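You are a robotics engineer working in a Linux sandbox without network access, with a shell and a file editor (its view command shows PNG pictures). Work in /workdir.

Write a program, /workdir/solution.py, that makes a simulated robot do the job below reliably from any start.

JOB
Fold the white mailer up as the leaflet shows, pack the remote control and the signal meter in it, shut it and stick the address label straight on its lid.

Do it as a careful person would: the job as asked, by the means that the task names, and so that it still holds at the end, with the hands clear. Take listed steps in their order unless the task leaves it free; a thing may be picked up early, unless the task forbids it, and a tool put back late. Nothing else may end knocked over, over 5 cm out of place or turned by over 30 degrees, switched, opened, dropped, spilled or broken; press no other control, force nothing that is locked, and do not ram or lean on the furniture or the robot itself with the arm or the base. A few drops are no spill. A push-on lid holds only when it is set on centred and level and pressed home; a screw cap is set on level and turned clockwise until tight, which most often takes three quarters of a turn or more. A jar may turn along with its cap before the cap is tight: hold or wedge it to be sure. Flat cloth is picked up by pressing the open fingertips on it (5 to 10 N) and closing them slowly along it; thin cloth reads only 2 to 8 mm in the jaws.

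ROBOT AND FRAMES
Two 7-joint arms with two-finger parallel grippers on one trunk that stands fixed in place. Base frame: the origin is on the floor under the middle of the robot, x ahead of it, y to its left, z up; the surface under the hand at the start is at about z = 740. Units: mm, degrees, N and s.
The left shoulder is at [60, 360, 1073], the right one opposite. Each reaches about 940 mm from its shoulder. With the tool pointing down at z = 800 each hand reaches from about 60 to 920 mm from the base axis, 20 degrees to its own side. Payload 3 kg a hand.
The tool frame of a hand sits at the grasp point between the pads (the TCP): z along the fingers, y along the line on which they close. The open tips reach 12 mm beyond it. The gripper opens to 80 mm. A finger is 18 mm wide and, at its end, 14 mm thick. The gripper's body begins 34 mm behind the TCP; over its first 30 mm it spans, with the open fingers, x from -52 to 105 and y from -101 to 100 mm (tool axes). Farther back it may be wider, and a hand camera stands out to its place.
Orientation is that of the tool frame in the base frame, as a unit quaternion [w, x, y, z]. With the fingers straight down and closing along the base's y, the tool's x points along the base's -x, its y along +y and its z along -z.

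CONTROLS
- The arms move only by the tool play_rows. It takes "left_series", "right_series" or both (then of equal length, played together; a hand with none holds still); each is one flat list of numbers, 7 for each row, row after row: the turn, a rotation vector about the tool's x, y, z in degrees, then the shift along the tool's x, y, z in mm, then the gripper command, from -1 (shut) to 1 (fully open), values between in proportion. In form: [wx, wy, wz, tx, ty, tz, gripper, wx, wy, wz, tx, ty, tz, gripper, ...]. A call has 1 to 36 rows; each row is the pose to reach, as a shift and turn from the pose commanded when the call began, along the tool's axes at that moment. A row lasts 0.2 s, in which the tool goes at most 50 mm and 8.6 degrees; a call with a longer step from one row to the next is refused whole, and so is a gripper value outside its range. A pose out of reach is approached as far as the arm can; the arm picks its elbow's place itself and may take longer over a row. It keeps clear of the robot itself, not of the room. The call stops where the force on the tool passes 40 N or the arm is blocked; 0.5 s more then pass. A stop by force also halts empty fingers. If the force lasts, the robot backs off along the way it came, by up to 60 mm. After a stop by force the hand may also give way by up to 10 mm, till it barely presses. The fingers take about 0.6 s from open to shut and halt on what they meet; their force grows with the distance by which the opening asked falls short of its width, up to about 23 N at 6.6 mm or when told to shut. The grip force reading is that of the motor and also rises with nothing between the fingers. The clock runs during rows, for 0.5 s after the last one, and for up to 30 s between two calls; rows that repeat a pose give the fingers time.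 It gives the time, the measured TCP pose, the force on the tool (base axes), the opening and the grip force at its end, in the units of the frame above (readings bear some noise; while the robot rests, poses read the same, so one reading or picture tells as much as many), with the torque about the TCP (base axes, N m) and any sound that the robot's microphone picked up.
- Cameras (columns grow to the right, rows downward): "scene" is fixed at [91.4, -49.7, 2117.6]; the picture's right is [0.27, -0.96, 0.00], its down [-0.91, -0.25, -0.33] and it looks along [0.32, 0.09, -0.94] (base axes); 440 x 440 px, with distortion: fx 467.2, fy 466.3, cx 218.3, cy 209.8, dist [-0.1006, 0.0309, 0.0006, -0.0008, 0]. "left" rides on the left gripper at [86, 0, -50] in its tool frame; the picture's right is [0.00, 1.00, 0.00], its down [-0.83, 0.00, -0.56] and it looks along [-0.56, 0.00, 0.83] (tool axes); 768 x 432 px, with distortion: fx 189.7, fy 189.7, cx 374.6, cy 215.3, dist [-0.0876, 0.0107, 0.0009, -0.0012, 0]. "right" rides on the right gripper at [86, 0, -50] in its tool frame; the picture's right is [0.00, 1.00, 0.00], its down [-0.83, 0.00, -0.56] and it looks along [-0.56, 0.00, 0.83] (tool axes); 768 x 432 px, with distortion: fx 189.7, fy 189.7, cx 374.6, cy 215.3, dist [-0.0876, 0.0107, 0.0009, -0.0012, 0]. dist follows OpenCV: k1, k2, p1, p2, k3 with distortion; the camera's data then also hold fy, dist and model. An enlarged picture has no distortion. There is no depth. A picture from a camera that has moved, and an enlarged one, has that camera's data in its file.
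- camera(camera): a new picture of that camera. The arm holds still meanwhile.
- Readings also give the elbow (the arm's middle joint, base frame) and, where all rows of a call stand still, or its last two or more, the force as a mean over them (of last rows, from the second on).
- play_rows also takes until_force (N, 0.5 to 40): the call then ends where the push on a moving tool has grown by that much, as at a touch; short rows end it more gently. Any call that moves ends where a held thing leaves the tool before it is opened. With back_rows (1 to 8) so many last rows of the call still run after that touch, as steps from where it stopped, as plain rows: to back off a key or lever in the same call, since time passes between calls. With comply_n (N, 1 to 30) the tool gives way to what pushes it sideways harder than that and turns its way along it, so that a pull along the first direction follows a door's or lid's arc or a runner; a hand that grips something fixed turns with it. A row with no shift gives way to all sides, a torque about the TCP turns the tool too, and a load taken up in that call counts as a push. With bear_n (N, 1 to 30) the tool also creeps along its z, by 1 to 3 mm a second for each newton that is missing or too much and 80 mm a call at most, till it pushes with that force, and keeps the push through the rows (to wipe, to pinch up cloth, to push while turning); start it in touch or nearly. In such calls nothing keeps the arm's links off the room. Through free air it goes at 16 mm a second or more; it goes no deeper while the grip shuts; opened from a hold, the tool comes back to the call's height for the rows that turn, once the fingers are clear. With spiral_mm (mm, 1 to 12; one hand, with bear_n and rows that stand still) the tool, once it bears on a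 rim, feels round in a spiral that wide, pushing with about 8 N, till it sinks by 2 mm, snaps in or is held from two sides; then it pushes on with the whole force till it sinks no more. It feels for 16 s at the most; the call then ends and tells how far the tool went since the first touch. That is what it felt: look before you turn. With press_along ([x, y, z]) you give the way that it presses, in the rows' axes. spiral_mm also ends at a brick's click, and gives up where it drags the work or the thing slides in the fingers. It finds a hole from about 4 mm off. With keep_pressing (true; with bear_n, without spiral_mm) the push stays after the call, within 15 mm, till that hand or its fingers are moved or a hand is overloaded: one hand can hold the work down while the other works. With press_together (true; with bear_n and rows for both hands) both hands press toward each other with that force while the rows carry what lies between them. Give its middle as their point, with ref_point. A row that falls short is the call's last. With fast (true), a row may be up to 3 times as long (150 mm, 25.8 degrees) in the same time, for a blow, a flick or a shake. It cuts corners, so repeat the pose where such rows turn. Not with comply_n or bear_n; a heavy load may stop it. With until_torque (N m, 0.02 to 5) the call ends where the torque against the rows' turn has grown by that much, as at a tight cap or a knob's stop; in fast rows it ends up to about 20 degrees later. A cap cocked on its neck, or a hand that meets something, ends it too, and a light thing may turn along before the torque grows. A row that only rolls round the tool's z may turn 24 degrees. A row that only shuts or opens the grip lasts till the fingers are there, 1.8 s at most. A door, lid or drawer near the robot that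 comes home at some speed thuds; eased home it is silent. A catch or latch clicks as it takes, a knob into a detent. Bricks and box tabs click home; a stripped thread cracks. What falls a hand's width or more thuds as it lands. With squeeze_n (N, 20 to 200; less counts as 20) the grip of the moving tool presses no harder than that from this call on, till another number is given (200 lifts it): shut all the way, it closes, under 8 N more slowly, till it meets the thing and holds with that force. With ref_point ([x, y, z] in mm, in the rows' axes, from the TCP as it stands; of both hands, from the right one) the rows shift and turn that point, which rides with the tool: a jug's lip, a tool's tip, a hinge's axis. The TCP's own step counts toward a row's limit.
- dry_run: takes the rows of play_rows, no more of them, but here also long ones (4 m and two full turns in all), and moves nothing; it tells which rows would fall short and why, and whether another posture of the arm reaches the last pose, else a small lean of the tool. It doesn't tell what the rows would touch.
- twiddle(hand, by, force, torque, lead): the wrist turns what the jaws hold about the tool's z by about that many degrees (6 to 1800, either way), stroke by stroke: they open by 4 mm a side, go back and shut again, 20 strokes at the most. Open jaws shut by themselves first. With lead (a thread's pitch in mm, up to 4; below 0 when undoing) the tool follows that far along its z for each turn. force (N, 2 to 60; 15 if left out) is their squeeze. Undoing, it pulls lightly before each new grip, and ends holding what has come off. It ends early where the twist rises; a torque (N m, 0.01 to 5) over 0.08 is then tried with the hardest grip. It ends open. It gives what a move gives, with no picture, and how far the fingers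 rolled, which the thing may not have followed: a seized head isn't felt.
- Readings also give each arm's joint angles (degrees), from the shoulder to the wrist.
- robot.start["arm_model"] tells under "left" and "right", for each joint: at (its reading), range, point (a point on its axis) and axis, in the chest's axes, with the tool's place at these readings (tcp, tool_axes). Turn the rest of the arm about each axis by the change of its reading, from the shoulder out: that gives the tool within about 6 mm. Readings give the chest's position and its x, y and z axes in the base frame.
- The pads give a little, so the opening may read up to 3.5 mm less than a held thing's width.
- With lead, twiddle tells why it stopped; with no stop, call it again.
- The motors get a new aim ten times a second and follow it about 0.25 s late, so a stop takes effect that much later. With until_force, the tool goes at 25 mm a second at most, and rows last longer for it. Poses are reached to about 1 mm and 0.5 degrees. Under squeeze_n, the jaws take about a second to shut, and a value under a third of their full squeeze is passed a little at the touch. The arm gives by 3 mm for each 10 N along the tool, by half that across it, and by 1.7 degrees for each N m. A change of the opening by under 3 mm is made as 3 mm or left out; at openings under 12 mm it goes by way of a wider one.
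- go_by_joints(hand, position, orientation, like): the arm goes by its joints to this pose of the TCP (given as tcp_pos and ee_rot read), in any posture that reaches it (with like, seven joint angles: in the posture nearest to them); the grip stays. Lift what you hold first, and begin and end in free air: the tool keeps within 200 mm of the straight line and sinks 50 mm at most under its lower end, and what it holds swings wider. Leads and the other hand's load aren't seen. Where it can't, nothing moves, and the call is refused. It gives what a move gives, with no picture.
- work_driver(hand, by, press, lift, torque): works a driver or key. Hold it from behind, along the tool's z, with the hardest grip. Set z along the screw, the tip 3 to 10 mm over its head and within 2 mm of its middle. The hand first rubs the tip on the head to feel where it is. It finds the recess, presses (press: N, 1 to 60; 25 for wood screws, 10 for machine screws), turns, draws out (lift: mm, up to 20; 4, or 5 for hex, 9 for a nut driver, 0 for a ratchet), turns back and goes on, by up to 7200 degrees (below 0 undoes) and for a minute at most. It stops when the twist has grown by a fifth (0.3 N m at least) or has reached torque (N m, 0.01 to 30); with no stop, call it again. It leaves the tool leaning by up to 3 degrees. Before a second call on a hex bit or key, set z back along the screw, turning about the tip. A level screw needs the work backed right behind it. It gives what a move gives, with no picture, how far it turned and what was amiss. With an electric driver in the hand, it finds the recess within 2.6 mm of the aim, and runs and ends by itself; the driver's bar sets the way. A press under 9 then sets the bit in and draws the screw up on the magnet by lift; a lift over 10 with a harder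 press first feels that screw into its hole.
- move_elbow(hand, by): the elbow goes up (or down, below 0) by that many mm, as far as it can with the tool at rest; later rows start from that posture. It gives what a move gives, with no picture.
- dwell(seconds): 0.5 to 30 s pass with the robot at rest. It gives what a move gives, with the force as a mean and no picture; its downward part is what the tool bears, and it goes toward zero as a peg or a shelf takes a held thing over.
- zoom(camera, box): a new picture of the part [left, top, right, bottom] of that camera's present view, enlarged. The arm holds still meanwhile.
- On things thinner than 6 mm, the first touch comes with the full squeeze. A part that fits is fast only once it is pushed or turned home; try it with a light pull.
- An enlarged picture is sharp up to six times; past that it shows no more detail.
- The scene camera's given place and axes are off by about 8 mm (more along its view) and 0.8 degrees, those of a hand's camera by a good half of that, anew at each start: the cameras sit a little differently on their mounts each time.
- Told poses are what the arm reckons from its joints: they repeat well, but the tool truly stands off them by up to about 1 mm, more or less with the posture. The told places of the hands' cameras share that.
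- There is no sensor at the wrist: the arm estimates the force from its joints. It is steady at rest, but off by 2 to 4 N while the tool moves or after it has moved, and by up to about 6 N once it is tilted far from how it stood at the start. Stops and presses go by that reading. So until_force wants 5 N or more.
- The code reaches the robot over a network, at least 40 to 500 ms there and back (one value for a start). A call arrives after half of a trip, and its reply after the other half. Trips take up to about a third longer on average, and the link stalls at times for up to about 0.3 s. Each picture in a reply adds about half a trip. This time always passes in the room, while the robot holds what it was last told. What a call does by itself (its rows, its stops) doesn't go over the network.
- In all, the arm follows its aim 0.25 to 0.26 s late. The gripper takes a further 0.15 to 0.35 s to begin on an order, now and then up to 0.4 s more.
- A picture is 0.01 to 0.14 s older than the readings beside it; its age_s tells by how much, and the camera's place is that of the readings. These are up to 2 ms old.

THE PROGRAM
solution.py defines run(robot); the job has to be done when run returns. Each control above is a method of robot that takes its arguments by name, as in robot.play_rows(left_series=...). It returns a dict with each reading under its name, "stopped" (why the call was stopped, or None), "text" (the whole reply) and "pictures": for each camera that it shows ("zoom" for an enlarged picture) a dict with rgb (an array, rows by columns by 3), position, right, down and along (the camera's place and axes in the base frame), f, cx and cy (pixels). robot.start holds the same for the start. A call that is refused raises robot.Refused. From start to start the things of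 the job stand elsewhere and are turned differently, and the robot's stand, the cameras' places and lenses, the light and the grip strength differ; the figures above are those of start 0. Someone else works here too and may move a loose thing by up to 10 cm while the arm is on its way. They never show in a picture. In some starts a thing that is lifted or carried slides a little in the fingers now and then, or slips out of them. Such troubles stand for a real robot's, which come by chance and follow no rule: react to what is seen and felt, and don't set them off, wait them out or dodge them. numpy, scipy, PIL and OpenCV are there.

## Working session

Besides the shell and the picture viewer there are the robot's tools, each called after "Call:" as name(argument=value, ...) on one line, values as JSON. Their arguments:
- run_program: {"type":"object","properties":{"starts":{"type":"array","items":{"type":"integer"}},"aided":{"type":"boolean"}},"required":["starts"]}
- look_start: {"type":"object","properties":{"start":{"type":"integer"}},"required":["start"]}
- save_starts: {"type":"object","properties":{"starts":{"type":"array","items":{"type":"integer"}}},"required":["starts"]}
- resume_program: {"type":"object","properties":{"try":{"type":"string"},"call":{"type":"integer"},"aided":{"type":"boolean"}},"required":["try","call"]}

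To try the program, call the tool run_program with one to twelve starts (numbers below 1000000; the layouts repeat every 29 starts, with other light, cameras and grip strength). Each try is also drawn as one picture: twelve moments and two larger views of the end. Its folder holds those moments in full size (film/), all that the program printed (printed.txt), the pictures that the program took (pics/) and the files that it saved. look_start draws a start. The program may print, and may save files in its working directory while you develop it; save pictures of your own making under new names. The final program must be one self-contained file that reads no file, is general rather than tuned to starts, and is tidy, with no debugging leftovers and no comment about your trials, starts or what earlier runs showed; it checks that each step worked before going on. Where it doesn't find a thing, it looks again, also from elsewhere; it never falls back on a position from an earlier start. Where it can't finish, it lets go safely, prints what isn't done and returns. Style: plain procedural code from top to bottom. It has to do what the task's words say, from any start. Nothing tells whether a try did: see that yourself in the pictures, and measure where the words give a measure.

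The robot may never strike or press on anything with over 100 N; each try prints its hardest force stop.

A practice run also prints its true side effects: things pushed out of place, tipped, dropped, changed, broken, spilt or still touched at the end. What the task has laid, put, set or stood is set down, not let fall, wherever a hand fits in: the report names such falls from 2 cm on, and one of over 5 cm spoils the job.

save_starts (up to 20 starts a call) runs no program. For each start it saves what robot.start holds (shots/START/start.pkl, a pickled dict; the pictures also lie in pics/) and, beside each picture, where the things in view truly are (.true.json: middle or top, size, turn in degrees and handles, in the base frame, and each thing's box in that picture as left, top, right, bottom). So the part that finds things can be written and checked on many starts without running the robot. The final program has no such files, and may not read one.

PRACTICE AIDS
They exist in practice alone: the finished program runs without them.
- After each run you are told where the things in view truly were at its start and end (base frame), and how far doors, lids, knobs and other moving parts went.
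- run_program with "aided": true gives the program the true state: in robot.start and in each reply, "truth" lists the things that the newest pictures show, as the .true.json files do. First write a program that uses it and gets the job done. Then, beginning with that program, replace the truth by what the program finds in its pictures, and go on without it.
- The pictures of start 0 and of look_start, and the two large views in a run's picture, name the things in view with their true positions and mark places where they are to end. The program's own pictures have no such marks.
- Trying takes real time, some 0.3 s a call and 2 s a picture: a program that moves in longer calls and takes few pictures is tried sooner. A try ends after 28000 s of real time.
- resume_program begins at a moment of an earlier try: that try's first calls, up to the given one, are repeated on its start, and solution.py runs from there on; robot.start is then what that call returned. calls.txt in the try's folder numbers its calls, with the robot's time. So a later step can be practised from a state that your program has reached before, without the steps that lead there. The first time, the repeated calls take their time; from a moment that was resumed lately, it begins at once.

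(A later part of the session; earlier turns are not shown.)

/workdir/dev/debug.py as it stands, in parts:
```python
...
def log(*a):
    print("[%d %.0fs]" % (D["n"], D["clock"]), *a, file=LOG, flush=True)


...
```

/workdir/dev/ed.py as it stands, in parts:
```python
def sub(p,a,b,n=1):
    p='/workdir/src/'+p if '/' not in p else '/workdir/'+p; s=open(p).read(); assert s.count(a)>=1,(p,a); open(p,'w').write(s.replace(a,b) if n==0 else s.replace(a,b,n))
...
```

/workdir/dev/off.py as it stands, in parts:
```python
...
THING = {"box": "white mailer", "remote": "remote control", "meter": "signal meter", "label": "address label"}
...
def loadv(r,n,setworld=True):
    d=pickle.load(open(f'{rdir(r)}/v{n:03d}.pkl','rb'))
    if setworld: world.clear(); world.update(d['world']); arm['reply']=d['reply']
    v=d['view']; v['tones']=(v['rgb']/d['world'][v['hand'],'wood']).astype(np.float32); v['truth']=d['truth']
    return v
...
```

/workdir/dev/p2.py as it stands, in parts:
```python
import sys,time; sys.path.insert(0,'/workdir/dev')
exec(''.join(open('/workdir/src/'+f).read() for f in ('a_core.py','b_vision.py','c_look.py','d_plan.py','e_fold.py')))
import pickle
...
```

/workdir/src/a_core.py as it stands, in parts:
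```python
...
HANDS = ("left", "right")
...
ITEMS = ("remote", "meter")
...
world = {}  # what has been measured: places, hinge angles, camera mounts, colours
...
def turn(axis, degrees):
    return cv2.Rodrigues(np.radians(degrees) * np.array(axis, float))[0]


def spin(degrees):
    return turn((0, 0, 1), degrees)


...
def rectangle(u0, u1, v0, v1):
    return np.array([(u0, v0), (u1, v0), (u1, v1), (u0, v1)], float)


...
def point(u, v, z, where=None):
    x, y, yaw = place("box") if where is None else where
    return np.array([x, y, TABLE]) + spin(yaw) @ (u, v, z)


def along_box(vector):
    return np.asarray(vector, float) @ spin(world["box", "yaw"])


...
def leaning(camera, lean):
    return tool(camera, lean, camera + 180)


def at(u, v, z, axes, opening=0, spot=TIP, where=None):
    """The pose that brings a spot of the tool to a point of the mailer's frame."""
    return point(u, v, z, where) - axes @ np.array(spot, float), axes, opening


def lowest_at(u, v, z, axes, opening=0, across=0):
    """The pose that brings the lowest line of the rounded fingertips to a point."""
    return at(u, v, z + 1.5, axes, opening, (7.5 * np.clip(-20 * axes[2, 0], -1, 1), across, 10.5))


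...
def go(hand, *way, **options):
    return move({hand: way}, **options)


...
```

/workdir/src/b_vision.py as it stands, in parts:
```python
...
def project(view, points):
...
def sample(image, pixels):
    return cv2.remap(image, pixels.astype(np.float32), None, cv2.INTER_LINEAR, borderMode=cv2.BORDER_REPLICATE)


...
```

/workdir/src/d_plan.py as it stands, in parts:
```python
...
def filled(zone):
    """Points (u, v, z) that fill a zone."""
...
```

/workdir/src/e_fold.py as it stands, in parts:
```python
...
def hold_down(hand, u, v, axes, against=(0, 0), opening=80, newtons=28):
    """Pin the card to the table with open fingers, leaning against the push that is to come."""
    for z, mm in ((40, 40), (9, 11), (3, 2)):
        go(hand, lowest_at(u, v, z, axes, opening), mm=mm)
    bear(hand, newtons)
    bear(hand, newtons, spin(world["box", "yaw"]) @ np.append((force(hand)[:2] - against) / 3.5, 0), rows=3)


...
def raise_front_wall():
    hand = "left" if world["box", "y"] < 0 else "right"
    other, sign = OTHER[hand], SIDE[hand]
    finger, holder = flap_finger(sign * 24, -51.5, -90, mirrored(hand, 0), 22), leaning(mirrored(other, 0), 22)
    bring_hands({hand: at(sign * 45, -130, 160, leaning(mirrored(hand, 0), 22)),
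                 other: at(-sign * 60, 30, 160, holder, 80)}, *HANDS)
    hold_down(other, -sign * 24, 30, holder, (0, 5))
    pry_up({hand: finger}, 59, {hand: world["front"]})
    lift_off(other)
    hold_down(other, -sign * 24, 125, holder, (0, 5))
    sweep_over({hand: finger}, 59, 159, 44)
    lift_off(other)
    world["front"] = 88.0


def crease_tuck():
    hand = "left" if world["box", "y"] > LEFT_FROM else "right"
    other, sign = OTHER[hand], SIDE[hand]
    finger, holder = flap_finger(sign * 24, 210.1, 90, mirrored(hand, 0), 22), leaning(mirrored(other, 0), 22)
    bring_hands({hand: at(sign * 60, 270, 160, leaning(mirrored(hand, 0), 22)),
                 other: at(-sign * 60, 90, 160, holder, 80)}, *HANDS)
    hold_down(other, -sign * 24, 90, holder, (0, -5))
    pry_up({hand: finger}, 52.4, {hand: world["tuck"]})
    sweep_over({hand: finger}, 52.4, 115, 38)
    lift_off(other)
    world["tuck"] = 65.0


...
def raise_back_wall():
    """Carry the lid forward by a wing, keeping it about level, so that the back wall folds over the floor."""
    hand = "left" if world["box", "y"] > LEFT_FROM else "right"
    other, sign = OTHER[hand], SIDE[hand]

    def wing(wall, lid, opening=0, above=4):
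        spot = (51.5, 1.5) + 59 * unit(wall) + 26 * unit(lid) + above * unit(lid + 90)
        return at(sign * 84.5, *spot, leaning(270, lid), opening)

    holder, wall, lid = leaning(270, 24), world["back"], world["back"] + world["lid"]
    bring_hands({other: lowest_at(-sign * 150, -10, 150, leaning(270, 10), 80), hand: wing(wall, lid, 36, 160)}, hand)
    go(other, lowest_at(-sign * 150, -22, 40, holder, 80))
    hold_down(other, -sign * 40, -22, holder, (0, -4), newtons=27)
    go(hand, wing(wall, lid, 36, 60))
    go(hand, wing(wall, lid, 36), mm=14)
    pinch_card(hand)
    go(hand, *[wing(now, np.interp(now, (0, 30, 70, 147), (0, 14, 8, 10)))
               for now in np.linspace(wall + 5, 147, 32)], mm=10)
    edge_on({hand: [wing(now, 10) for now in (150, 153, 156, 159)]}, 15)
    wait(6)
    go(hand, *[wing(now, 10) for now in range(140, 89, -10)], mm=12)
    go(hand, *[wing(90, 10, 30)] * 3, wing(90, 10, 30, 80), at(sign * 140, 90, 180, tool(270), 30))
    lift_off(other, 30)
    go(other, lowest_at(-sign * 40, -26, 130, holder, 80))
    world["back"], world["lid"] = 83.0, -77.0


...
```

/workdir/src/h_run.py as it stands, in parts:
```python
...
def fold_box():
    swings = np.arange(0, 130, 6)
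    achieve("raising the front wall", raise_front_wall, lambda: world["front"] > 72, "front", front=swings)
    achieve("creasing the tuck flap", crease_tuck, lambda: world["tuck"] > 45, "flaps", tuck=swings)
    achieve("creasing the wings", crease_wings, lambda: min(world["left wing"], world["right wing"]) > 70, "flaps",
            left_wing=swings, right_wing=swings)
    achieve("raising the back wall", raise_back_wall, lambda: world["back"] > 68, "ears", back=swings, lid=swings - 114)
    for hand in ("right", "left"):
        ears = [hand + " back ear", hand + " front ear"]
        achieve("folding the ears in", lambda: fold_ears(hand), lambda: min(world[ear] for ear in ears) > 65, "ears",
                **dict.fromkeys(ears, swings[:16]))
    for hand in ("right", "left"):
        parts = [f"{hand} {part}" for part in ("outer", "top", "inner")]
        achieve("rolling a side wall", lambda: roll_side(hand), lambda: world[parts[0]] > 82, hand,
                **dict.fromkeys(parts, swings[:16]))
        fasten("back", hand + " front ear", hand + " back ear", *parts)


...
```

```bash
cd /workdir; cat src/b_vision.py; cat mk.py
```

```text
# ---------------------------------------------------------------- shapes

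def both_halves(half):
    return np.array(half + [(-u, v) for u, v in half[::-1]], float)


EAR = np.array([(92.3, 54.7), (135, 54.7), (139, 58.5), (139, 92.5), (114, 107), (92.3, 108.3)])
WING = np.array([(84.5, 113), (92, 114), (100, 117.5), (108, 123.5), (116, 131.5), (124, 142), (133, 155),
                 (133, 185.5), (84.5, 203)])
INNER = np.array([(161.8, -48.7), (217, -45.5), (217, -9), (220, -9), (220, 9), (217, 9), (217, 45.5), (161.8, 48.7)])

# Each panel of the blank: the panel it hangs on, the azimuth and distance of its crease, and its outline.
PANELS = {
    "floor": (None, 0, 0, rectangle(-95.8, 95.8, -51.5, 51.5)),
    "front": ("floor", -90, 51.5, both_halves([(92.3, -51.5), (92.3, -110.5), (10.5, -110.5), (6, -102)])),
    "back": ("floor", 90, 51.5, rectangle(-92.3, 92.3, 51.5, 110.5)),
    "lid": ("back", 90, 110.5, rectangle(-84.5, 84.5, 110.5, 210.1)),
    "tuck": ("lid", 90, 210.1, both_halves([(79, 210.1), (79, 240.5), (76, 251.5), (68, 259.5), (57, 262.5)])),
}
for side, sign in SIDE.items():
    outward = 90 - 90 * sign
    PANELS[side + " wing"] = ("lid", outward, 84.5, WING * (sign, 1))
    PANELS[side + " front ear"] = ("front", outward, 92.3, EAR * (sign, -1))
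    PANELS[side + " back ear"] = ("back", outward, 92.3, EAR * (sign, 1))
    PANELS[side + " outer"] = ("floor", outward, 95.8, rectangle(95.8, 154.8, -52.6, 52.6) * (sign, 1))
    PANELS[side + " top"] = (side + " outer", outward, 154.8, rectangle(154.8, 161.8, -52.6, 52.6) * (sign, 1))
    PANELS[side + " inner"] = (side + " top", outward, 161.8, INNER * (sign, 1))

# Length along u and v, and the heights of the underside and the top, of the other things.
SIZES = {"remote": (132, 40, 0, 16), "meter": (90, 50, 0, 17), "label": (60, 84, 75, 75), "leaflet": (420, 0, 0, 0)}

# Weights of red, green and blue, each as a multiple of the table's, that set a thing off from what is round it.
COLOURS = {"box": (-1.4, 0, 1), "remote": (-2, 0, 0), "meter": (0, 1, -1), "label": (0, 1, 0)}


def plates(name):
    """A thing as flat plates: name -> (axes, origin, outline, half thickness)."""
    axes = spin(world[name, "yaw"])
    if name != "box":
        length, breadth, low, high = SIZES[name]
        origin = point(0, 0, (low + high) / 2 + world.get((name, "rise"), 0), place(name))
        axes = axes @ turn((1, 0, 0), world.get((name, "roll"), 0)) @ turn((0, 1, 0), world.get((name, "pitch"), 0))
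        return {name: (axes, origin, rectangle(-length / 2, length / 2, -breadth / 2, breadth / 2), (high - low) / 2)}
    found = {}
    for panel, (parent, azimuth, distance, outline) in PANELS.items():
        if parent is None:
            found[panel] = (axes, point(0, 0, 1.5), outline, 1.5)
            continue
        parent_axes, origin = found[parent][:2]
        crease = np.append(distance * unit(azimuth), 0)
        fold = turn((*unit(azimuth - 90), 0), world[panel])
        found[panel] = (parent_axes @ fold, origin + parent_axes @ (crease - fold @ crease), outline, 1.5)
    return found


def rim(outline, spacing=5):
    """Points along an outline, and the direction out of it at each."""
    ahead = np.roll(outline, -1, axis=0)
    sense = np.sign(np.sum(outline[:, 0] * ahead[:, 1] - outline[:, 1] * ahead[:, 0]))
    points, normals = [], []
    for start, step in zip(outline, ahead - outline):
        length = np.linalg.norm(step)
        count = int(length // spacing)
        for k in range(count):
            points.append([*(start + step * (k + 0.5) / count), 0])
            normals.append([sense * step[1] / length, -sense * step[0] / length, 0])
    return np.array(points), np.array(normals)


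# ---------------------------------------------------------------- pictures

def as_view(hand, picture):
    """A hand camera's picture, with the tool's axes and its colours as multiples of the table's."""
    axes = measured(hand)[1]
    view = dict(picture, hand=hand, tool=axes,
                lens=axes.T @ np.array([picture["right"], picture["down"], picture["along"]]).T)
    if (hand, "wood") not in world:
        grid = np.stack(np.meshgrid(np.arange(380, 700, 4.0), np.arange(-400, 450, 4.0), [TABLE]), -1)[:, :, 0]
        colours = sample(picture["rgb"], project(view, grid))[in_sight(view, grid)] + 1.0
        warmth = colours[:, 0] / colours[:, 2]
        world[hand, "wood"] = np.median(colours[warmth > np.percentile(warmth, 55)], axis=0)
    view["tones"] = (picture["rgb"] / world[hand, "wood"]).astype(np.float32)
    return view


def rays(view, points):
    mount = [world[view["hand"], k] for k in range(6)]
    return ((points - view["position"]) @ view["tool"] - mount[:3]) @ turn(mount[3:], 1) @ view["lens"]


def project(view, points):
    ray = rays(view, points)
    depth = np.maximum(ray[..., 2], 0.3 * np.hypot(ray[..., 0], ray[..., 1]) + 1e-6)
    x, y = ray[..., 0] / depth, ray[..., 1] / depth
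    if "dist" in view:
        k1, k2, p1, p2, k3 = view["dist"]
        square = x * x + y * y
        scale = 1 + square * (k1 + square * (k2 + square * k3))
        x, y = (x * scale + 2 * p1 * x * y + p2 * (square + 2 * x * x),
                y * scale + 2 * p2 * x * y + p1 * (square + 2 * y * y))
    return np.stack([view["cx"] + view["f"] * x, view["cy"] + view.get("fy", view["f"]) * y], -1)


def in_sight(view, points):
    """Which points lie inside the picture, and clear of the hand's own body and open fingers."""
    x, y, z = np.moveaxis(rays(view, points), -1, 0)
    pixels = project(view, points)
    inside = np.all((pixels > 2) & (pixels < np.array(view["rgb"].shape[1::-1]) - 3), axis=-1)
    fingers = (y > 0.27 * z) & (abs(x) > 0.33 * z) & (abs(x) < 0.55 * z + y)
    return inside & (z > 0.33 * np.hypot(x, y)) & (y < 0.72 * z) & ~fingers


def sample(image, pixels):
    return cv2.remap(image, pixels.astype(np.float32), None, cv2.INTER_LINEAR, borderMode=cv2.BORDER_REPLICATE)


def wide_view(hand):
    world[hand, "lens"] = as_view(hand, arm["robot"].camera(camera=hand)["pictures"][hand])
    return world[hand, "lens"]


def corners(shape):
    return np.vstack([origin + outline @ axes[:, :2].T + face * half * axes[:, 2]
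                      for axes, origin, outline, half in shape.values() for face in (-1, 1)])


def silhouette(view, shape, scale=1.0):
    """The pixels that a shape covers."""
    mask = np.zeros([int(size * scale) for size in view["rgb"].shape[:2]], np.uint8)
    for axes, origin, outline, half in shape.values():
        faces = origin + outline @ axes[:, :2].T + np.array([-half, half])[:, None, None] * axes[:, 2]
        pixels = np.int32(((project(view, faces) + 0.5) * scale - 0.5) * 16)
        cv2.fillConvexPoly(mask, cv2.convexHull(pixels.reshape(-1, 2)), 1, shift=4)
    return mask


def outline_marks(view, shape):
    """Points of a shape that lie on its silhouette: plate, place in the plate, pixel, way out, pixels a mm."""
    mask = silhouette(view, shape)
    marks = []
    for name, (axes, origin, outline, half) in shape.items():
        points, normals = rim(outline)
        middle = origin + points @ axes.T
        pixels = project(view, middle)
        run = project(view, middle + np.cross(normals, (0, 0, 1)) @ axes.T) - pixels
        out = run[:, ::-1] * (1, -1) / (np.linalg.norm(run, axis=1, keepdims=True) + 1e-9)
        out *= np.sign(np.sum(out * (project(view, middle + normals @ axes.T) - pixels), axis=1, keepdims=True))
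        points[:, 2] = half * np.sign(np.sum(out * (project(view, middle + axes[:, 2]) - pixels), axis=1))
        edge = origin + points @ axes.T
        pixels = project(view, edge)
        scale = view["f"] / np.linalg.norm(edge - view["position"], axis=1)
        beyond = pixels[:, None] + out[:, None] * (1.5 + scale[:, None, None] * np.array([[0.5], [3.0]]))
        free = (sample(mask, np.round(beyond)).max(axis=1) == 0) & in_sight(view, edge)
        marks += [(name, *mark) for mark in zip(points[free], pixels[free], out[free], scale[free])]
    return [np.array(column) for column in zip(*marks)]


def edge_offsets(image, pixels, out, scale, reach):
    """How far out from each mark, in mm, the image falls most steeply, and by how much it falls there."""
    steps = np.linspace(-1, 1, 41) * (reach * scale[:, None] + 2.5)
    sideways = out[:, None, ::-1] * (1, -1) * scale[:, None, None]
    line = pixels[:, None] + steps[..., None] * out[:, None]
    fall = sum(sample(image, line + k * sideways - out[:, None]) - sample(image, line + k * sideways + out[:, None])
               for k in (-1.5, 0, 1.5)) / 3
    best = np.argmax((fall * np.exp(-np.linspace(-0.8, 0.8, 41) ** 2))[:, 3:-3], axis=1) + 3
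    rows = np.arange(len(best))
    near = best[:, None] + np.arange(-3, 4)
    weight = np.maximum(fall[rows[:, None], near] - 0.7 * fall[rows, best][:, None], 0) + 1e-9
    return np.sum(weight * steps[rows[:, None], near], axis=1) / weight.sum(axis=1) / scale, fall[rows, best]


def fit_edges(views, name, spread, reaches=(10, 6, 4, 2.5, 1.5, 1.5)):
    """Adjust the entries of world named in spread till the thing's outline lies on the edges in the views.

    Returns, for each plate, how many of its marks were looked for and how many lay on an edge.
    """
    keys = list(spread)
    before, sigma = np.array([world[key] for key in keys]), np.array([spread[key] for key in keys], float)
    images = [cv2.GaussianBlur(view["tones"] @ np.float32(COLOURS[name]), (0, 0), 0.8) for view in views]
    tally = {}
    for reach in reaches:
        shape = plates(name)
        seen = [(view, marks, *edge_offsets(image, *marks[2:], reach))
                for view, image in zip(views, images) if (marks := outline_marks(view, shape))]
        if not seen:
            return {}
        offsets, falls = (np.concatenate([entry[k] for entry in seen]) for k in (2, 3))
        slopes = []
        for key in keys:
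            world[key] += 0.1
            shape = plates(name)
            slope = []
            for view, (owners, points, pixels, out, scale), _, _ in seen:
                moved = np.empty_like(points)
                for plate, (axes, origin, _, _) in shape.items():
                    moved[owners == plate] = origin + points[owners == plate] @ axes.T
                slope.append(np.sum((project(view, moved) - pixels) * out, axis=1) / scale / 0.1)
            slopes.append(np.concatenate(slope))
            world[key] -= 0.1
        slopes = np.array(slopes).T
        now, step = np.array([world[key] for key in keys]), np.zeros(len(keys))
        for tolerance in np.array([1, 0.6, 0.4, 0.3]) * max(reach, 2):
            weight = np.clip(falls / 0.2 - 0.4, 0, 1) / (1 + ((offsets - slopes @ step) / tolerance) ** 2) ** 2
            step = np.linalg.solve(slopes.T * weight @ slopes + np.diag(sigma ** -2),
                                   slopes.T * weight @ offsets + (before - now) / sigma ** 2)
        world.update(zip(keys, now + step))
        owners = np.concatenate([entry[1][0] for entry in seen])
        good = (abs(offsets - slopes @ step) < 1.5) & (falls > 0.12)
        tally = {plate: (np.sum(owners == plate), np.sum(good[owners == plate])) for plate in shape}
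    return tally


def share(tally, *names):
    """The share of the marks of these plates, or of all, that lay on an edge."""
    sought, found = np.sum([(0, 0)] + [tally[name] for name in names or tally if name in tally], axis=0)
    return found / max(sought, 5)


def loose(name, mm, degrees):
    return {(name, "x"): mm, (name, "y"): mm, (name, "yaw"): degrees}


# ---------------------------------------------------------------- finding things on the table

CELL = 4.0
GRID = np.stack(np.meshgrid(np.arange(60, 1160, CELL), np.arange(-760, 840, CELL), indexing="ij"), -1)


def cells(points):
    """Column and row of the table's map for points (x, y)."""
    return ((np.asarray(points)[..., :2] - GRID[0, 0]) / CELL)[..., ::-1]


def likeness(tones, kind):
    """From 0 to 1: how much each pixel looks like a kind of surface."""
    red, green, blue = np.moveaxis(tones + 0.02, -1, 0)
    grey = np.clip(np.log(blue / red) / 0.2 - 1.25, 0, 1)
    if kind == "card":
        return grey * np.clip(green / 0.4 - 3, 0, 1)
    if kind == "dark":
        return grey * np.clip(5 - red / 0.2, 0, 1)
    if kind == "yellow":
        return np.clip(np.log(green / blue) / 0.2 - 1.3, 0, 1)
    if kind == "wood":
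        return np.clip(3 - np.maximum(abs(np.log(blue / red)), 2 * abs(np.log(green / red))) / 0.12, 0, 1)
    if kind == "shade":
        return np.clip(green / 4, 0, 1)
    return grey


def standing(*names):
    """The feeder and the leaflet as plates, a little larger than they are, and the drop in front of the table."""
    shape = {}
    if "floor" in names:
        shape["floor"] = (np.eye(3), np.array([world["edge"] + 8, 0, TABLE]), rectangle(-300, 0, -700, 700), 0)
    if "label" in names:
        shape["feeder"] = (spin(world["label", "yaw"]), point(0, 0, 40, place("label")), rectangle(-70, 70, -50, 110), 42)
    if "leaflet" in names:
        shape["leaflet"] = (spin(world["leaflet", "yaw"]) @ turn((1, 0, 0), 54), point(0, 0, 0, place("leaflet")),
                            rectangle(-220, 220, 0, 340), 8)
    return shape


def table_map(views, kind, height, behind=()):
    """A map of a level plane over the table: the mean likeness in the views that show it, one half where none does."""
    points = np.dstack([GRID, np.full(GRID.shape[:2], TABLE + height)])
    total, weight = np.full(GRID.shape[:2], 0.5e-6), 1e-6
    for view in views:
        steepness = (view["position"][2] - TABLE) / np.linalg.norm(points - view["position"], axis=-1)
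        pixels = project(view, points)
        trust = in_sight(view, points) * steepness ** 4 * (sample(silhouette(view, standing(*behind)), pixels) == 0)
        total += trust * likeness(sample(view["tones"], pixels), kind)
        weight += trust
    return np.float32(total / weight)


def stencil(outlines, yaw, grow=0, radius=300):
    """Outlines turned by yaw and grown by some mm, drawn round the middle of a square of map cells."""
    size = int(radius / CELL)
    mask = np.zeros((2 * size + 1, 2 * size + 1), np.uint8)
    for outline in outlines:
        cv2.fillPoly(mask, [np.int32((laid(outline, (0, 0, yaw))[:, ::-1] / CELL + size) * 16)], 1, shift=4)
    if grow:
        mask = cv2.distanceTransform(1 - mask, cv2.DIST_L2, 5) <= grow / CELL
    return np.float32(mask)


def best_match(terms, yaws, radius, allowed=True):
    """The place where the sum of some terms (map, weight, outlines, rim's breadth or 0 for the inside) is highest."""
    best = (-np.inf, None)
    for yaw in yaws:
        score = 0
        for image, weight, outlines, breadth in terms:
            mask = stencil(outlines, yaw, radius=radius)
            if breadth:
                mask = stencil(outlines, yaw, breadth, radius) - mask
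            score = score + weight * cv2.filter2D(image, -1, mask / mask.sum())
        score = np.where(allowed, score, -np.inf)
        cell = np.unravel_index(np.argmax(score), score.shape)
        if score[cell] > best[0]:
            best = (score[cell], (*GRID[cell], yaw))
    return best


BLANK = [panel[3] for panel in PANELS.values()]
FEEDER = rectangle(-60, 60, -20, 100)
LEAFLET = rectangle(-210, 210, 0, 195)


def footprint(name):
    length, breadth = SIZES[name][:2]
    return {"label": FEEDER, "leaflet": LEAFLET}.get(name, rectangle(-length / 2, length / 2, -breadth / 2, breadth / 2))


def covered(outlines, where, grow=0):
    """The cells of the map that some outlines cover at a place."""
    mask = np.zeros(GRID.shape[:2], np.uint8)
    for outline in outlines:
        cv2.fillPoly(mask, [np.int32(cells(laid(outline, where)) * 16)], 1, shift=4)
    return cv2.distanceTransform(1 - mask, cv2.DIST_L2, 5) <= grow / CELL


def find_table(views):
    """Note the two ends of the wooden top, and its front edge, where it gives way to the lighter floor."""
    wood = np.mean(table_map(views, "wood", 0)[abs(GRID[:, 0, 0] - 700) < 160], axis=0)
    gain, across = np.cumsum(wood - 0.3), GRID[0, :, 1]
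    world["ends"] = (across[np.argmin(gain[across < 0])], across[np.argmax(gain)])
    ahead = (GRID[:, 0, 0] > 200) & (GRID[:, 0, 0] < 480)
    shade = table_map(views, "shade", 0)[ahead][:, abs(across - np.mean(world["ends"])) < 520]
    world["edge"] = GRID[ahead][np.argmax(np.median(shade[:-4] - shade[4:], axis=1)) + 2, 0, 0]


def on_table(margin=0):
    return ((GRID[..., 0] > world["edge"] + margin) & (GRID[..., 0] < world["edge"] + 660 - margin)
            & (GRID[..., 1] > world["ends"][0] + margin) & (GRID[..., 1] < world["ends"][1] - margin))


def plan_view():
    """The outlines of the mailer's panels from above, in its own frame, as it is folded now."""
    outlines = []
    for axes, origin, outline, _ in plates("box").values():
        outlines.append(along_box(origin + outline @ axes[:, :2].T - point(0, 0, 0))[:, :2])
    return outlines


def find(views, name, near=None):
    """Search the views for a thing, anywhere or near a point, and note its place. Tells whether it was there."""
    allowed = on_table(-20)
    if near is not None:
        allowed = allowed & (np.linalg.norm(GRID - near[:2], axis=-1) < 170)
    if name == "box":
        card = table_map(views, "card", corners(plates("box"))[:, 2].mean() - TABLE)
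        terms = [(card, 1, plan_view(), 0), (card, -1, plan_view(), 24)]
        yaws, radius, enough = range(-180, 180, 5), 320, 0.5
    elif name == "leaflet":
        paper = table_map(views, "grey", 0) * ~covered(plan_view(), place("box"), 6)
        foot, beside = rectangle(-215, 215, 0, 40), rectangle(222, 260, 0, 40)
        terms = [(paper, 1, [foot], 0), (paper, -1, [-foot], 0), (paper, -0.3, [beside, beside * (-1, 1)], 0),
                 (table_map(views, "card", 0), 0.3, [foot + (0, 60)], 0)]
        yaws, radius, enough = range(-120, -59, 2), 280, 0.7
    elif name == "label":
        card, dark = table_map(views, "card", 75), table_map(views, "dark", 75)
        sheet, beside = rectangle(-30, 30, -42, 42), rectangle(36, 52, -10, 90)
        terms = [(card, 1, [sheet], 0), (card, -1, [sheet], 12),
                 (dark, 1, [beside, beside * (-1, 1), rectangle(-36, 36, 50, 90)], 0)]
        yaws, radius, enough = range(-180, 180, 5), 120, 1.2
    else:
        own, wood = (table_map(views, kind, 14, ("label", "leaflet"))
                     for kind in ("dark" if name == "remote" else "yellow", "wood"))
        body = [footprint(name)]
        terms = [(own, 1, body, 0), (own, -1, body, 20), (wood, -0.5, body, 0)]
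        yaws, radius, enough = range(-90, 90, 5), 100, 0.3 if name == "remote" else 0.25
        allowed = allowed & ~covered(plan_view(), place("box"), 0 if world["front"] < 60 else 12)
    score, where = best_match(terms, yaws, radius, allowed)
    world[name, "score"] = score
    if score > enough:
        set_place(name, where)
    return score > enough


def close_view(hand, name, margin=30):
    """An enlarged picture of a thing, from where the hand is."""
    position, axes = measured(hand)
    lens = dict(world[hand, "lens"], position=position + axes @ CAMERA, tool=axes)
    points = corners(plates(name))
    pixels = project(lens, points)
    border = margin * lens["f"] / np.linalg.norm(points - lens["position"], axis=1).min()
    size = np.array(lens["rgb"].shape[1::-1])
    low = np.clip(pixels.min(axis=0) - border, 0, size - 60)
    high = np.clip(pixels.max(axis=0) + border, low + 60, size)
    box = [int(number) for number in (*low, *high)]
    return as_view(hand, arm["robot"].zoom(camera=hand, box=box)["pictures"]["zoom"])


def shadow(view, height):
    """The outlines of the mailer's panels as a view shows them against a level plane, from the mailer's origin."""
    eye, outlines = view["position"], []
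    for axes, origin, outline, _ in plates("box").values():
        ray = origin + outline @ axes[:, :2].T - eye
        outlines.append(eye[:2] + ray[:, :2] * (TABLE + height - eye[2]) / ray[:, 2:] - place("box")[:2])
    return outlines


def find_folded(views, mm, yaws, hinge, angles):
    """Search at once for the place of the mailer as it is folded, and for the angle of one of its hinges."""
    maps = [(2 * table_map([view], "grey", 30, ("label", "leaflet")) - 1) * on_table() for view in views]
    allowed = np.linalg.norm(GRID - place("box")[:2], axis=-1) < mm
    best = (-np.inf,)
    for world["box", "yaw"] in world["box", "yaw"] + yaws:
        for world[hinge] in angles:
            score = sum(cv2.filter2D(image, -1, stencil(shadow(view, 30), 0)) for view, image in zip(views, maps))
            best = max(best, (score[allowed].max(), *GRID[allowed][score[allowed].argmax()], world["box", "yaw"], world[hinge]))
    set_place("box", best[1:4])
    world[hinge] = float(best[4])


def search(views, choices):
    """Set each of some entries of world in turn to the choice at which the mailer best covers the card in the views."""
    scores = []
    for view in views:
        size = tuple(int(length * 0.25) for length in view["rgb"].shape[1::-1])
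        grey = cv2.resize(likeness(view["tones"], "grey"), size, interpolation=cv2.INTER_AREA)
        area = (np.linalg.norm(view["position"] - point(0, 0, 0)) / (0.25 * view["f"])) ** 2
        card = cv2.resize(likeness(view["tones"], "card"), size, interpolation=cv2.INTER_AREA)
        grey = np.where(silhouette(view, standing("floor"), 0.25), card, grey)
        scores.append(np.where(silhouette(view, standing("label", "leaflet"), 0.25), -0.5, 2 * grey - 1) * area)
    for key, values in choices.items():
        expected, totals = world[key], []
        for world[key] in values:
            shape = plates("box")
            totals.append(sum(np.sum(score * silhouette(view, shape, 0.25)) for view, score in zip(views, scores))
                          - 4 * abs(world[key] - expected))
        world[key] = float(values[np.argmax(totals)])


def round_about(mm, degrees):
    """Choices for the mailer's place, in steps from the present one."""
    return {key: world[key] + step * np.arange(-4, 5) for key, step in loose("box", mm, degrees).items()}
"""mk.py [final] [stop=K] [resume=RUN:K] [call=N exp=FILE] [keep=0] [joints=1]"""
import sys,glob,base64,zlib,pickle,os
o=dict(a.split('=') if '=' in a else (a,1) for a in sys.argv[1:])
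s=''.join(open(f).read() for f in sorted(glob.glob('/workdir/src/[a-h]_*.py')))
if 'final' not in o:
    s+=open('/workdir/dev/debug.py').read()
    s+=f"\nSTOP={o.get('stop',99)}\nKEEP={o.get('keep',1)}\nJOINTS={o.get('joints',0)}\nRESUME=None\n"
    if 'resume' in o:
        r,k=o['resume'].split(':'); d=(glob.glob(f'/workdir/runs/{r}') or glob.glob(f'/workdir/runs/{r}*'))[0]
        st=pickle.load(open(f'{d}/state{int(k):02d}.pkl','rb'))
        if 'call' in o:
            st['n']=int(o['call'])
            if os.path.exists(d+'/snap.pkl'):
                sn=pickle.loads(pickle.load(open(d+'/snap.pkl','rb'))[st['n']]); st['world'].update(sn['world']); st['arm'].update(sn['arm']); st['exact']=True
        s+=f"RESUME=pickle.loads(zlib.decompress(base64.b64decode({base64.b64encode(zlib.compress(pickle.dumps(st)))!r})))\n"
        print(d.split('/')[-1],'call',st['n'])
    for k in ('extra','exp'):
        if k in o: s+=open(o[k]).read()
open('/workdir/solution.py','w').write(s)
compile(s,'solution.py','exec')
```

```bash
cd /workdir; cat dev/debug.py; cat dev/L; cat dev/ed.py; cat dev/off.py; ls runs | tail -20; df -h . | tail -1
```

```text
# ================================================================ development layer
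import pickle, sys, time, traceback, base64, zlib
np.set_printoptions(precision=1, suppress=True, linewidth=220)
D = dict(n=0, k=0, truth={}, clock=0, views=[], cpu=0)
LOG = open("log.txt", "w")


def log(*a):
    print("[%d %.0fs]" % (D["n"], D["clock"]), *a, file=LOG, flush=True)


def where_am_i():
    names = [f.name + ":" + str(f.lineno) for f in traceback.extract_stack() if f.name not in (
        "go", "move", "<lambda>", "achieve", "fold_box", "run", "fill_box", "shut_box", "label_box", "jaws", "travel", "call",
        "where_am_i", "_achieve", "<module>", "_run", "wait", "wrapped") and "solution" in f.filename]
    return names[-1] if names else ""


class Proxy:
    def __init__(s, r, start):
        s._r, s.start, s.Refused = r, start, r.Refused

    def __getattr__(s, name):
        f = getattr(s._r, name)

        def call(**kw):
            SNAP[D["n"]] = pickle.dumps(dict(world={k: v for k, v in world.items() if k[-1] != "lens"},
                                             arm={k: v for k, v in arm.items() if k not in ("robot", "reply")}))
            D["n"] += 1
            try:
                r = f(**kw)
            except s.Refused as e:
                log("REFUSED", name, where_am_i(), e)
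                raise
            D["clock"] = r.get("clock", D["clock"])
            for t in r.get("truth", []):
                D["truth"][t["name"].replace("white mailer ", "")] = dict(t, n=D["n"])
            if name in ("camera", "zoom"):
                log(name, where_am_i(), kw)
            else:
                old, arm["reply"] = arm["reply"], r
                hands = [h for h in HANDS if h + "_series" in kw or kw.get("hand") == h] or HANDS
                log(name[:4], where_am_i(), *[f"| {h[0]} {tip(h)} F{force(h)} w{width(h):.1f}" + (
                    " q%s" % np.round(r[h + "_joint angles"]).astype(int) if JOINTS or name == "go_by_joints" else "") for h in hands],
                    r.get("heard") or "", *[f"SHORT {k[0]} {v}"[:130] for k, v in r.items() if "out of reach" in k], ("STOP " + r["stopped"].split("(the r")[0].replace("the force on the tool ", "")[11:70]) if r["stopped"] else "", changes())
                arm["reply"] = old
            return r
        return call


TN = {"front": "front wall", "back": "back wall", "lid": "lid", "tuck": "tuck flap"}
for _s in HANDS:
    TN.update({_s + " wing": _s + " lid wing", _s + " front ear": _s + " front ear", _s + " back ear": _s + " back ear",
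               _s + " outer": _s + " outer wall", _s + " top": _s + " wall top", _s + " inner": _s + " inner wall"})
THING = {"box": "white mailer", "remote": "remote control", "meter": "signal meter", "label": "address label"}


def against_truth(name):
    t = D["truth"].get(THING[name])
    if not t or ("box", "x") not in world or (name, "x") not in world:
        return ""
    d = place(name)[:2] - t["centre"][:2]
    d = d @ spin(t["yaw"])[:2, :2]
    return f"{name} err uv{d} yaw {wrap(world[name, 'yaw'] - t['yaw'], 360 if name in ('box', 'label') else 180):.1f} (age {D['n'] - t['n']})"


def short(name):
    return "".join(w[0] for w in name.split()) if " " in name else name


def hinge_report():
    out = []
    for name, true in TN.items():
        t = D["truth"].get(true)
        now = t["now"] if t and D["n"] - t["n"] < 4 else None
        if abs(world[name]) > 4 or (now and abs(now) > 4):
            out.append(f"{short(name)}={world[name]:.0f}" + ("" if now is None else f"/{now:.0f}"))
    return " ".join(out)


SNAP, SHOWN = {}, {}


def changes():
    out = []
    for name, true in TN.items():
        t = D["truth"].get(true)
        if t and t["n"] == D["n"] and abs(t["now"] - SHOWN.get(name, 0)) > 1.5:
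            SHOWN[name] = t["now"]
            out.append(f"{short(name)}={t['now']:.0f}")
    for name, true in THING.items():
        t = D["truth"].get(true)
        if t and t["n"] == D["n"]:
            now = np.array([*t["centre"], t["yaw"]], float)
            if abs(now - SHOWN.get(name, now + 9)).max() > 1.2:
                SHOWN[name] = now
                out.append(f"{name}@{along_box(now[:3] - point(0, 0, 0))}{wrap(now[3] - world['box', 'yaw']):.0f}" + (f"t{t['tilt']}" if t.get("tilt") else ""))
    return " ".join(out)


def slim():
    w = dict(world)
    for h in HANDS:
        if (h, "lens") in w:
            w[h, "lens"] = {k: (np.zeros(v.shape, np.uint8) if k == "rgb" else v) for k, v in w[h, "lens"].items() if k != "tones"}
    return w


def traced(name, after):
    plain = globals()[name]

    def wrapped(*a, **kw):
        t = time.process_time()
        r = plain(*a, **kw)
        log("==", name, "cpu %.1f" % (time.process_time() - t), after(r, *a))
        return r
    globals()[name] = wrapped


_as_view = as_view


def as_view(hand, picture):
    view = _as_view(hand, picture)
    if KEEP:
        pickle.dump(dict(view={k: v for k, v in view.items() if k != "tones"}, world=slim() | {(h, "lens"): None for h in HANDS},
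                         truth=D["truth"], reply={k: v for k, v in arm["reply"].items() if k.startswith(("left_", "right_"))}),
                    open("v%03d.pkl" % D["n"], "wb"))
    return view


traced("look", lambda r: f"{place('box')} share {share(r):.2f} {against_truth('box')} {hinge_report()}")
traced("calibrate", lambda r: f"{place('box')} {against_truth('box')} mounts {np.array([[world[h, k] for k in range(6)] for h in HANDS]).ravel()}")
traced("survey", lambda r: f"edge {world['edge']} ends {world['ends']} leaflet {place('leaflet')} " + "; ".join(
    f"{n} {place(n)} {against_truth(n)}" for n in THING))
traced("find", lambda r, v, n, *a: f"{n} {r} {world.get((n, 'score'), 0):.2f} " + (str(place(n)) if r else ""))
traced("relocate", lambda r, h, n: f"{n} moved {r:.1f} {place(n)} {against_truth(n)}")
traced("work_place", lambda r, s, start, f: f"{s} {start} -> {r}")
traced("choose_label_grip", lambda r, *a: f"{r[:2]}")
traced("label_in_hand", lambda r, *a: f"{r}")
traced("lies_inside", lambda r, *a: f"{r}")
_achieve, _run, _recover = achieve, run, recover


def recover(trouble):
    log("TROUBLE", trouble, "".join(f" {f.name}:{f.lineno}" for f in traceback.extract_tb(trouble.__traceback__)))
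    _recover(trouble)


def achieve(what, *a, **kw):
    D["k"] += 1
    if RESUME and D["k"] < RESUME["k"]:
        return
    if RESUME and D["k"] == RESUME["k"]:
        world.update(RESUME["world"])
        arm.update(RESUME["arm"])
    log("#### step", D["k"], what)
    pickle.dump(dict(k=D["k"], n=D["n"], world=slim(), arm={k: v for k, v in arm.items() if k != "robot"} | dict(
        reply={k: v for k, v in arm["reply"].items() if k.startswith(("left_", "right_"))}),
        start={k: v for k, v in arm["robot"].start.items() if k not in ("pictures", "truth", "text")}), open("state%02d.pkl" % D["k"], "wb"))
    if D["k"] > STOP:
        raise SystemExit
    _achieve(what, *a, **kw)


def run(robot):
    if RESUME:
        D["n"] = RESUME["n"]
        globals()["survey"] = lambda: world.update(RESUME["world"], packed=[])
    try:
        if "experiment" in globals():
            world.update(RESUME["world"])
            arm.update(RESUME["arm"], robot=Proxy(robot, dict(RESUME["start"])), reply=robot.start)
            if not RESUME.get("exact"):
                arm.update({h: (*measured(h), width(h) if width(h) > 10 else 0) for h in HANDS})
            experiment()
            raise SystemExit
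        _run(Proxy(robot, dict(RESUME["start"], **{k: v for k, v in robot.start.items() if k != "pictures"}) if RESUME else robot.start))
    except SystemExit:
        pass
    except Exception:
        log(traceback.format_exc())
        print(traceback.format_exc()[-700:])
    pickle.dump(SNAP, open("snap.pkl", "wb"))
    log("END cpu", time.process_time())
    print("step", D["k"], "calls", D["n"], "t", D["clock"])
#!/bin/bash
# L run [from-pattern] [to-pattern] [width]
f=$(ls -d /workdir/runs/$1 /workdir/runs/$1_* 2>/dev/null | head -1)/log.txt
sed -n "/${2:-.}/,/${3:-END cpu}/p" $f | grep -v "\] zoom\|\] camera\|== find\|bring_hands\|work_place\|rise:" | sed 's/ play / /; s/\[ */[/g; s/  */ /g; s/\. / /g; s/\.\]/]/g; s/ \]/]/g; s/ [0-9]*s\]/]/' | cut -c1-${4:-200}
def sub(p,a,b,n=1):
    p='/workdir/src/'+p if '/' not in p else '/workdir/'+p; s=open(p).read(); assert s.count(a)>=1,(p,a); open(p,'w').write(s.replace(a,b) if n==0 else s.replace(a,b,n))
def cut(p,a,b,new):
    p='/workdir/src/'+p if '/' not in p else '/workdir/'+p; s=open(p).read(); i=s.index(a); j=s.index(b,i) if b else len(s); open(p,'w').write(s[:i]+new+s[j:])
import sys,time,glob,pickle
exec(compile(''.join(open(f).read() for f in sorted(glob.glob('/workdir/src/[a-h]_*.py'))),'sol','exec'))
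np.set_printoptions(precision=1,suppress=True,linewidth=200)
THING = {"box": "white mailer", "remote": "remote control", "meter": "signal meter", "label": "address label"}
def rdir(r): return glob.glob(f'/workdir/runs/{r}')[0] if glob.glob(f'/workdir/runs/{r}') else glob.glob(f'/workdir/runs/{r}*')[0]
def loadv(r,n,setworld=True):
    d=pickle.load(open(f'{rdir(r)}/v{n:03d}.pkl','rb'))
    if setworld: world.clear(); world.update(d['world']); arm['reply']=d['reply']
    v=d['view']; v['tones']=(v['rgb']/d['world'][v['hand'],'wood']).astype(np.float32); v['truth']=d['truth']
    return v
def loads(r,k):
    d=pickle.load(open(f'{rdir(r)}/state{k:02d}.pkl','rb')); world.clear(); world.update(d['world']); arm.update(d['arm']); return d
def err(name,T):
    t=T[THING[name]]; d=(place(name)[:2]-t['centre'][:2])@spin(t['yaw'])[:2,:2]
    return np.r_[d,wrap(world[name,'yaw']-t['yaw'],360 if name in('box','label') else 180)]
def draw(v,name,img=None,col=(255,0,0)):
    img=np.ascontiguousarray(v['rgb']).copy() if img is None else img
    for axes,origin,outline,half in plates(name).values():
        P=origin+outline@axes[:,:2].T
        Q=np.vstack([np.linspace(a,b,6) for a,b in zip(P,np.roll(P,-1,0))])
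        cv2.polylines(img,[np.int32(project(v,Q)*16)],True,col,1,cv2.LINE_AA,4)
    return img
def sheet(imgs,path,cols=2,h=430):
    imgs=[cv2.resize(i,(int(i.shape[1]*h/i.shape[0]),h),interpolation=cv2.INTER_AREA) for i in imgs]; w=max(i.shape[1] for i in imgs)
    imgs=[np.pad(i,((0,0),(0,w-i.shape[1]),(0,0))) for i in imgs]; imgs+=[imgs[0]*0]*(-len(imgs)%cols)
    cv2.imwrite(path,np.vstack([np.hstack(imgs[k:k+cols]) for k in range(0,len(imgs),cols)])[...,::-1])
086_start6
087_start1
087_start13
087_start15
087_start20
087_start28
087_start6
088_start17
088_start2
088_start28
088_start3
089_start10
089_start11
089_start13
089_start16
089_start20
089_start23
089_start26
089_start6
090_start17
/dev/vda        252G  3.9G   78G   5% /
```

```bash
cd /workdir; cat > /tmp/e.py <<'EOF'
exec(open('/workdir/dev/ed.py').read())
sub('e_fold.py',"other: at(-sign * 60, 30, 160, holder, 80)}, *HANDS)","other: at(-sign * 60, 30, 160, holder, 80)})")
sub('e_fold.py',"other: at(-sign * 60, 90, 160, holder, 80)}, *HANDS)","other: at(-sign * 60, 90, 160, holder, 80)})")
sub('e_fold.py',"hand: wing(wall, lid, 36, 160)}, hand)","hand: wing(wall, lid, 36, 160)})")
sub('e_fold.py',"""        return at(sign * 84.5, *spot, leaning(270, lid), opening)
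""","""        outward = turn((-sign, 0, 0), np.interp(wall, (90, 140), (0, 12)))
        return at(sign * 84.5, *spot, leaning(270, lid) @ outward, opening)
""")
sub('e_fold.py',"hold_down(other, -sign * 40, -22, holder","hold_down(other, -sign * 48, -22, holder")
sub('e_fold.py',"go(other, lowest_at(-sign * 40, -26, 130","go(other, lowest_at(-sign * 48, -26, 130")
sub('h_run.py','world["back"] > 68','world["back"] > 77')
EOF
python /tmp/e.py; dev/L 089_start10 "step 13" "END" 220 | head -30; for r in runs/087_start* runs/089_start*; do echo $r $(sed -n '/step 4/,/step 5/p' $r/log.txt | grep "== look" | grep -o " back=[0-9/]*" | tr '\n' ' '); done
```

```text
[443] #### step 13 laying the label on the lid
[448] == relocate cpu 1.2 label moved 7.9 [661 -219.7 -91.3] label err uv[-0.3 -0] yaw -0.3 (age 0)
[448] == choose_label_grip cpu 1.4 ('right', (36, 0, 1))
[449] go_b take_label:1633 | l [-106.1 457.9 318.4] F[-0.2 -1.1 1.7] w79.9 q[-21 -9 8 127 -2 77 -13] 
[450] go_b take_label:1634 | r [133.6 -197.4 178.5] F[1.2 -0.4 -0.6] w79.9 q[28 9 -13 135 -144 20 -113] 
[451] take_label:1635 | r [139.3 -196 100.2] F[0.6 -0.4 0.2] w44.0 
[452] take_label:1636 | r [170.4 -191.4 77.7] F[0.8 -1.3 0.7] w44.0 
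[453] take_label:1637 | r [169.6 -190.8 82.2] F[1.4 -0.9 1.1] w0.4 STOP row 8 (right hand): passed its limit at 40 N label@[195.5 -186.4 83]-80
[453] TROUBLE a move was stopped: stopped in row 8 (right hand): the force on the tool passed its limit at 40 N (the readings are from after the stop); the commanded pose is now the measured one achieve:1734 <lambda>:178
[454] lift_off:226 | r [169.8 -191.2 192.7] F[2.2 -0.5 0] w0.4 label@[188.8 -188.7 175]-80t41
[457] END cpu 30.960773284
runs/087_start1 back=84/84
runs/087_start13 back=45/46 back=52/52 back=52/52 back=52/52
runs/087_start15 back=83/84
runs/087_start20
runs/087_start28 back=82/83
runs/087_start6 back=78/78
runs/089_start10 back=84/84
runs/089_start11
runs/089_start13 back=68/68 back=68/68
runs/089_start16 back=56/56 back=83/83
runs/089_start20 back=62/62 back=83/84
runs/089_start23 back=82/83
runs/089_start26 back=74/75
runs/089_start6 back=44/44
```

```bash
cd /workdir; cat > /tmp/li.py <<'EOF'
exec(open('/workdir/dev/off.py').read())
L=[('087_start1',381),('087_start1',406),('087_start15',443),('087_start15',461),('087_start15',486),('087_start28',350),('087_start28',375),('089_start10',360),('089_start10',387),('089_start16',350),('089_start16',375),('089_start20',450),('089_start20',475),('089_start23',493),('089_start23',518)]
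for r,n in L:
    out=[]
    for k in (n-1,n):
        v=loadv(r,k)
        g=filled([(rectangle(-64,64,-30,40),19)])
        U,V=np.meshgrid(np.arange(-64,65,2),np.arange(-30,41,2))
        P=point(0,0,0)+np.dstack([U,V,U*0+19])@spin(world['box','yaw']).T
        t=sample(v['tones'],project(v,P))
        out.append(np.percentile(t[...,0],(10,25,50,75,90)))
        out.append(np.percentile(np.log((t[...,1]+.02)/(t[...,2]+.02)),(50,75,90)))
    T=v['truth']
    print(r,n,*[np.array2string(o,precision=2) for o in out],[np.round(along_box(np.array(T[THING[i]]['centre'])-point(0,0,0))) for i in ITEMS])
EOF
python /tmp/li.py | sed 's/array//g'
```

```text
087_start1 381 [0.42 0.66 0.86 1.19 1.28] [-0.39 -0.38 -0.37] [0.52 0.65 0.98 1.27 1.35] [-0.4  -0.39 -0.38] [([ 4.,  2., 11.]), ([-279.,  228.,    8.])]
087_start1 406 [0.51 0.82 1.15 1.95 2.24] [-0.35  0.04  0.41] [0.73 0.85 1.14 1.77 1.94] [-0.36  0.38  0.84] [([ 4.,  2., 11.]), ([-1.,  1., 27.])]
087_start15 443 [0.46 0.61 0.81 1.02 1.08] [-0.35 -0.34 -0.33] [0.44 0.55 0.83 1.14 1.21] [-0.38 -0.36 -0.35] [([-2., -1., 11.]), ([-370.,  107.,    8.])]
087_start15 461 [0.49 0.68 0.88 1.11 1.17] [-0.35 -0.34 -0.33] [0.42 0.61 0.91 1.22 1.3 ] [-0.38 -0.36 -0.35] [([-2., -0., 11.]), ([-400.,  156.,    8.])]
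087_start15 486 [0.67 0.83 1.13 1.72 1.85] [-0.32  0.    0.29] [0.66 0.87 1.14 1.75 1.88] [-0.34  0.4   0.83] [([-2., -0., 11.]), ([-1.,  1., 27.])]
087_start28 350 [0.36 0.44 0.63 1.04 1.14] [-0.34 -0.33 -0.32] [0.27 0.51 0.62 1.03 1.15] [-0.33 -0.31 -0.3 ] [([-2.,  0., 11.]), ([-303.,  283.,    8.])]
087_start28 375 [0.48 0.71 1.03 1.7  1.9 ] [-0.31  0.31  0.74] [0.42 0.6  0.93 1.55 1.73] [-0.29  0.57  1.06] [([-1.,  1., 11.]), ([ 2.,  1., 27.])]
089_start10 360 [0.83 0.93 1.09 1.24 1.3 ] [-0.33 -0.32 -0.31] [0.83 0.97 1.13 1.29 1.35] [-0.32 -0.31 -0.3 ] [([-452.,   57.,    8.]), ([-421.,  237.,    8.])]
089_start10 387 [0.63 0.72 0.96 1.25 1.36] [-0.29  0.04  0.6 ] [0.57 0.68 0.93 1.14 1.31] [-0.27  0.43  1.01] [([-452.,   55.,    8.]), ([ 2.,  1., 11.])]
089_start16 350 [0.69 0.8  0.98 1.12 1.17] [-0.34 -0.33 -0.31] [0.88 1.01 1.21 1.39 1.46] [-0.38 -0.37 -0.35] [([-349.,  160.,    8.]), ([-501.,  189.,    8.])]
089_start16 375 [0.53 0.62 0.91 1.26 1.36] [-0.29  0.07  0.51] [0.66 0.75 1.07 1.3  1.49] [-0.34  0.28  1.18] [([-349.,  160.,    8.]), ([ 3.,  2., 11.])]
089_start20 450 [0.38 0.53 0.76 1.06 1.15] [-0.38 -0.36 -0.34] [0.42 0.51 0.75 1.03 1.12] [-0.39 -0.37 -0.35] [([ 0.,  1., 11.]), ([-332.,  180.,    8.])]
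089_start20 475 [0.64 0.84 1.12 1.93 2.15] [-0.34  0.07  0.51] [0.49 0.79 1.04 1.77 1.98] [-0.34  0.48  1.04] [([ 0.,  2., 11.]), ([ 4.,  2., 27.])]
089_start23 493 [0.47 0.67 0.89 1.23 1.38] [-0.37 -0.35 -0.35] [0.59 0.7  0.98 1.25 1.37] [-0.36 -0.34 -0.33] [([ 2.,  1., 11.]), ([-327.,  154.,    8.])]
089_start23 518 [0.74 1.02 1.44 2.14 2.34] [-0.34 -0.09  0.28] [0.62 0.96 1.18 1.88 2.05] [-0.32  0.42  0.96] [([ 2.,  1., 11.]), ([-0., -3., 27.])]
```

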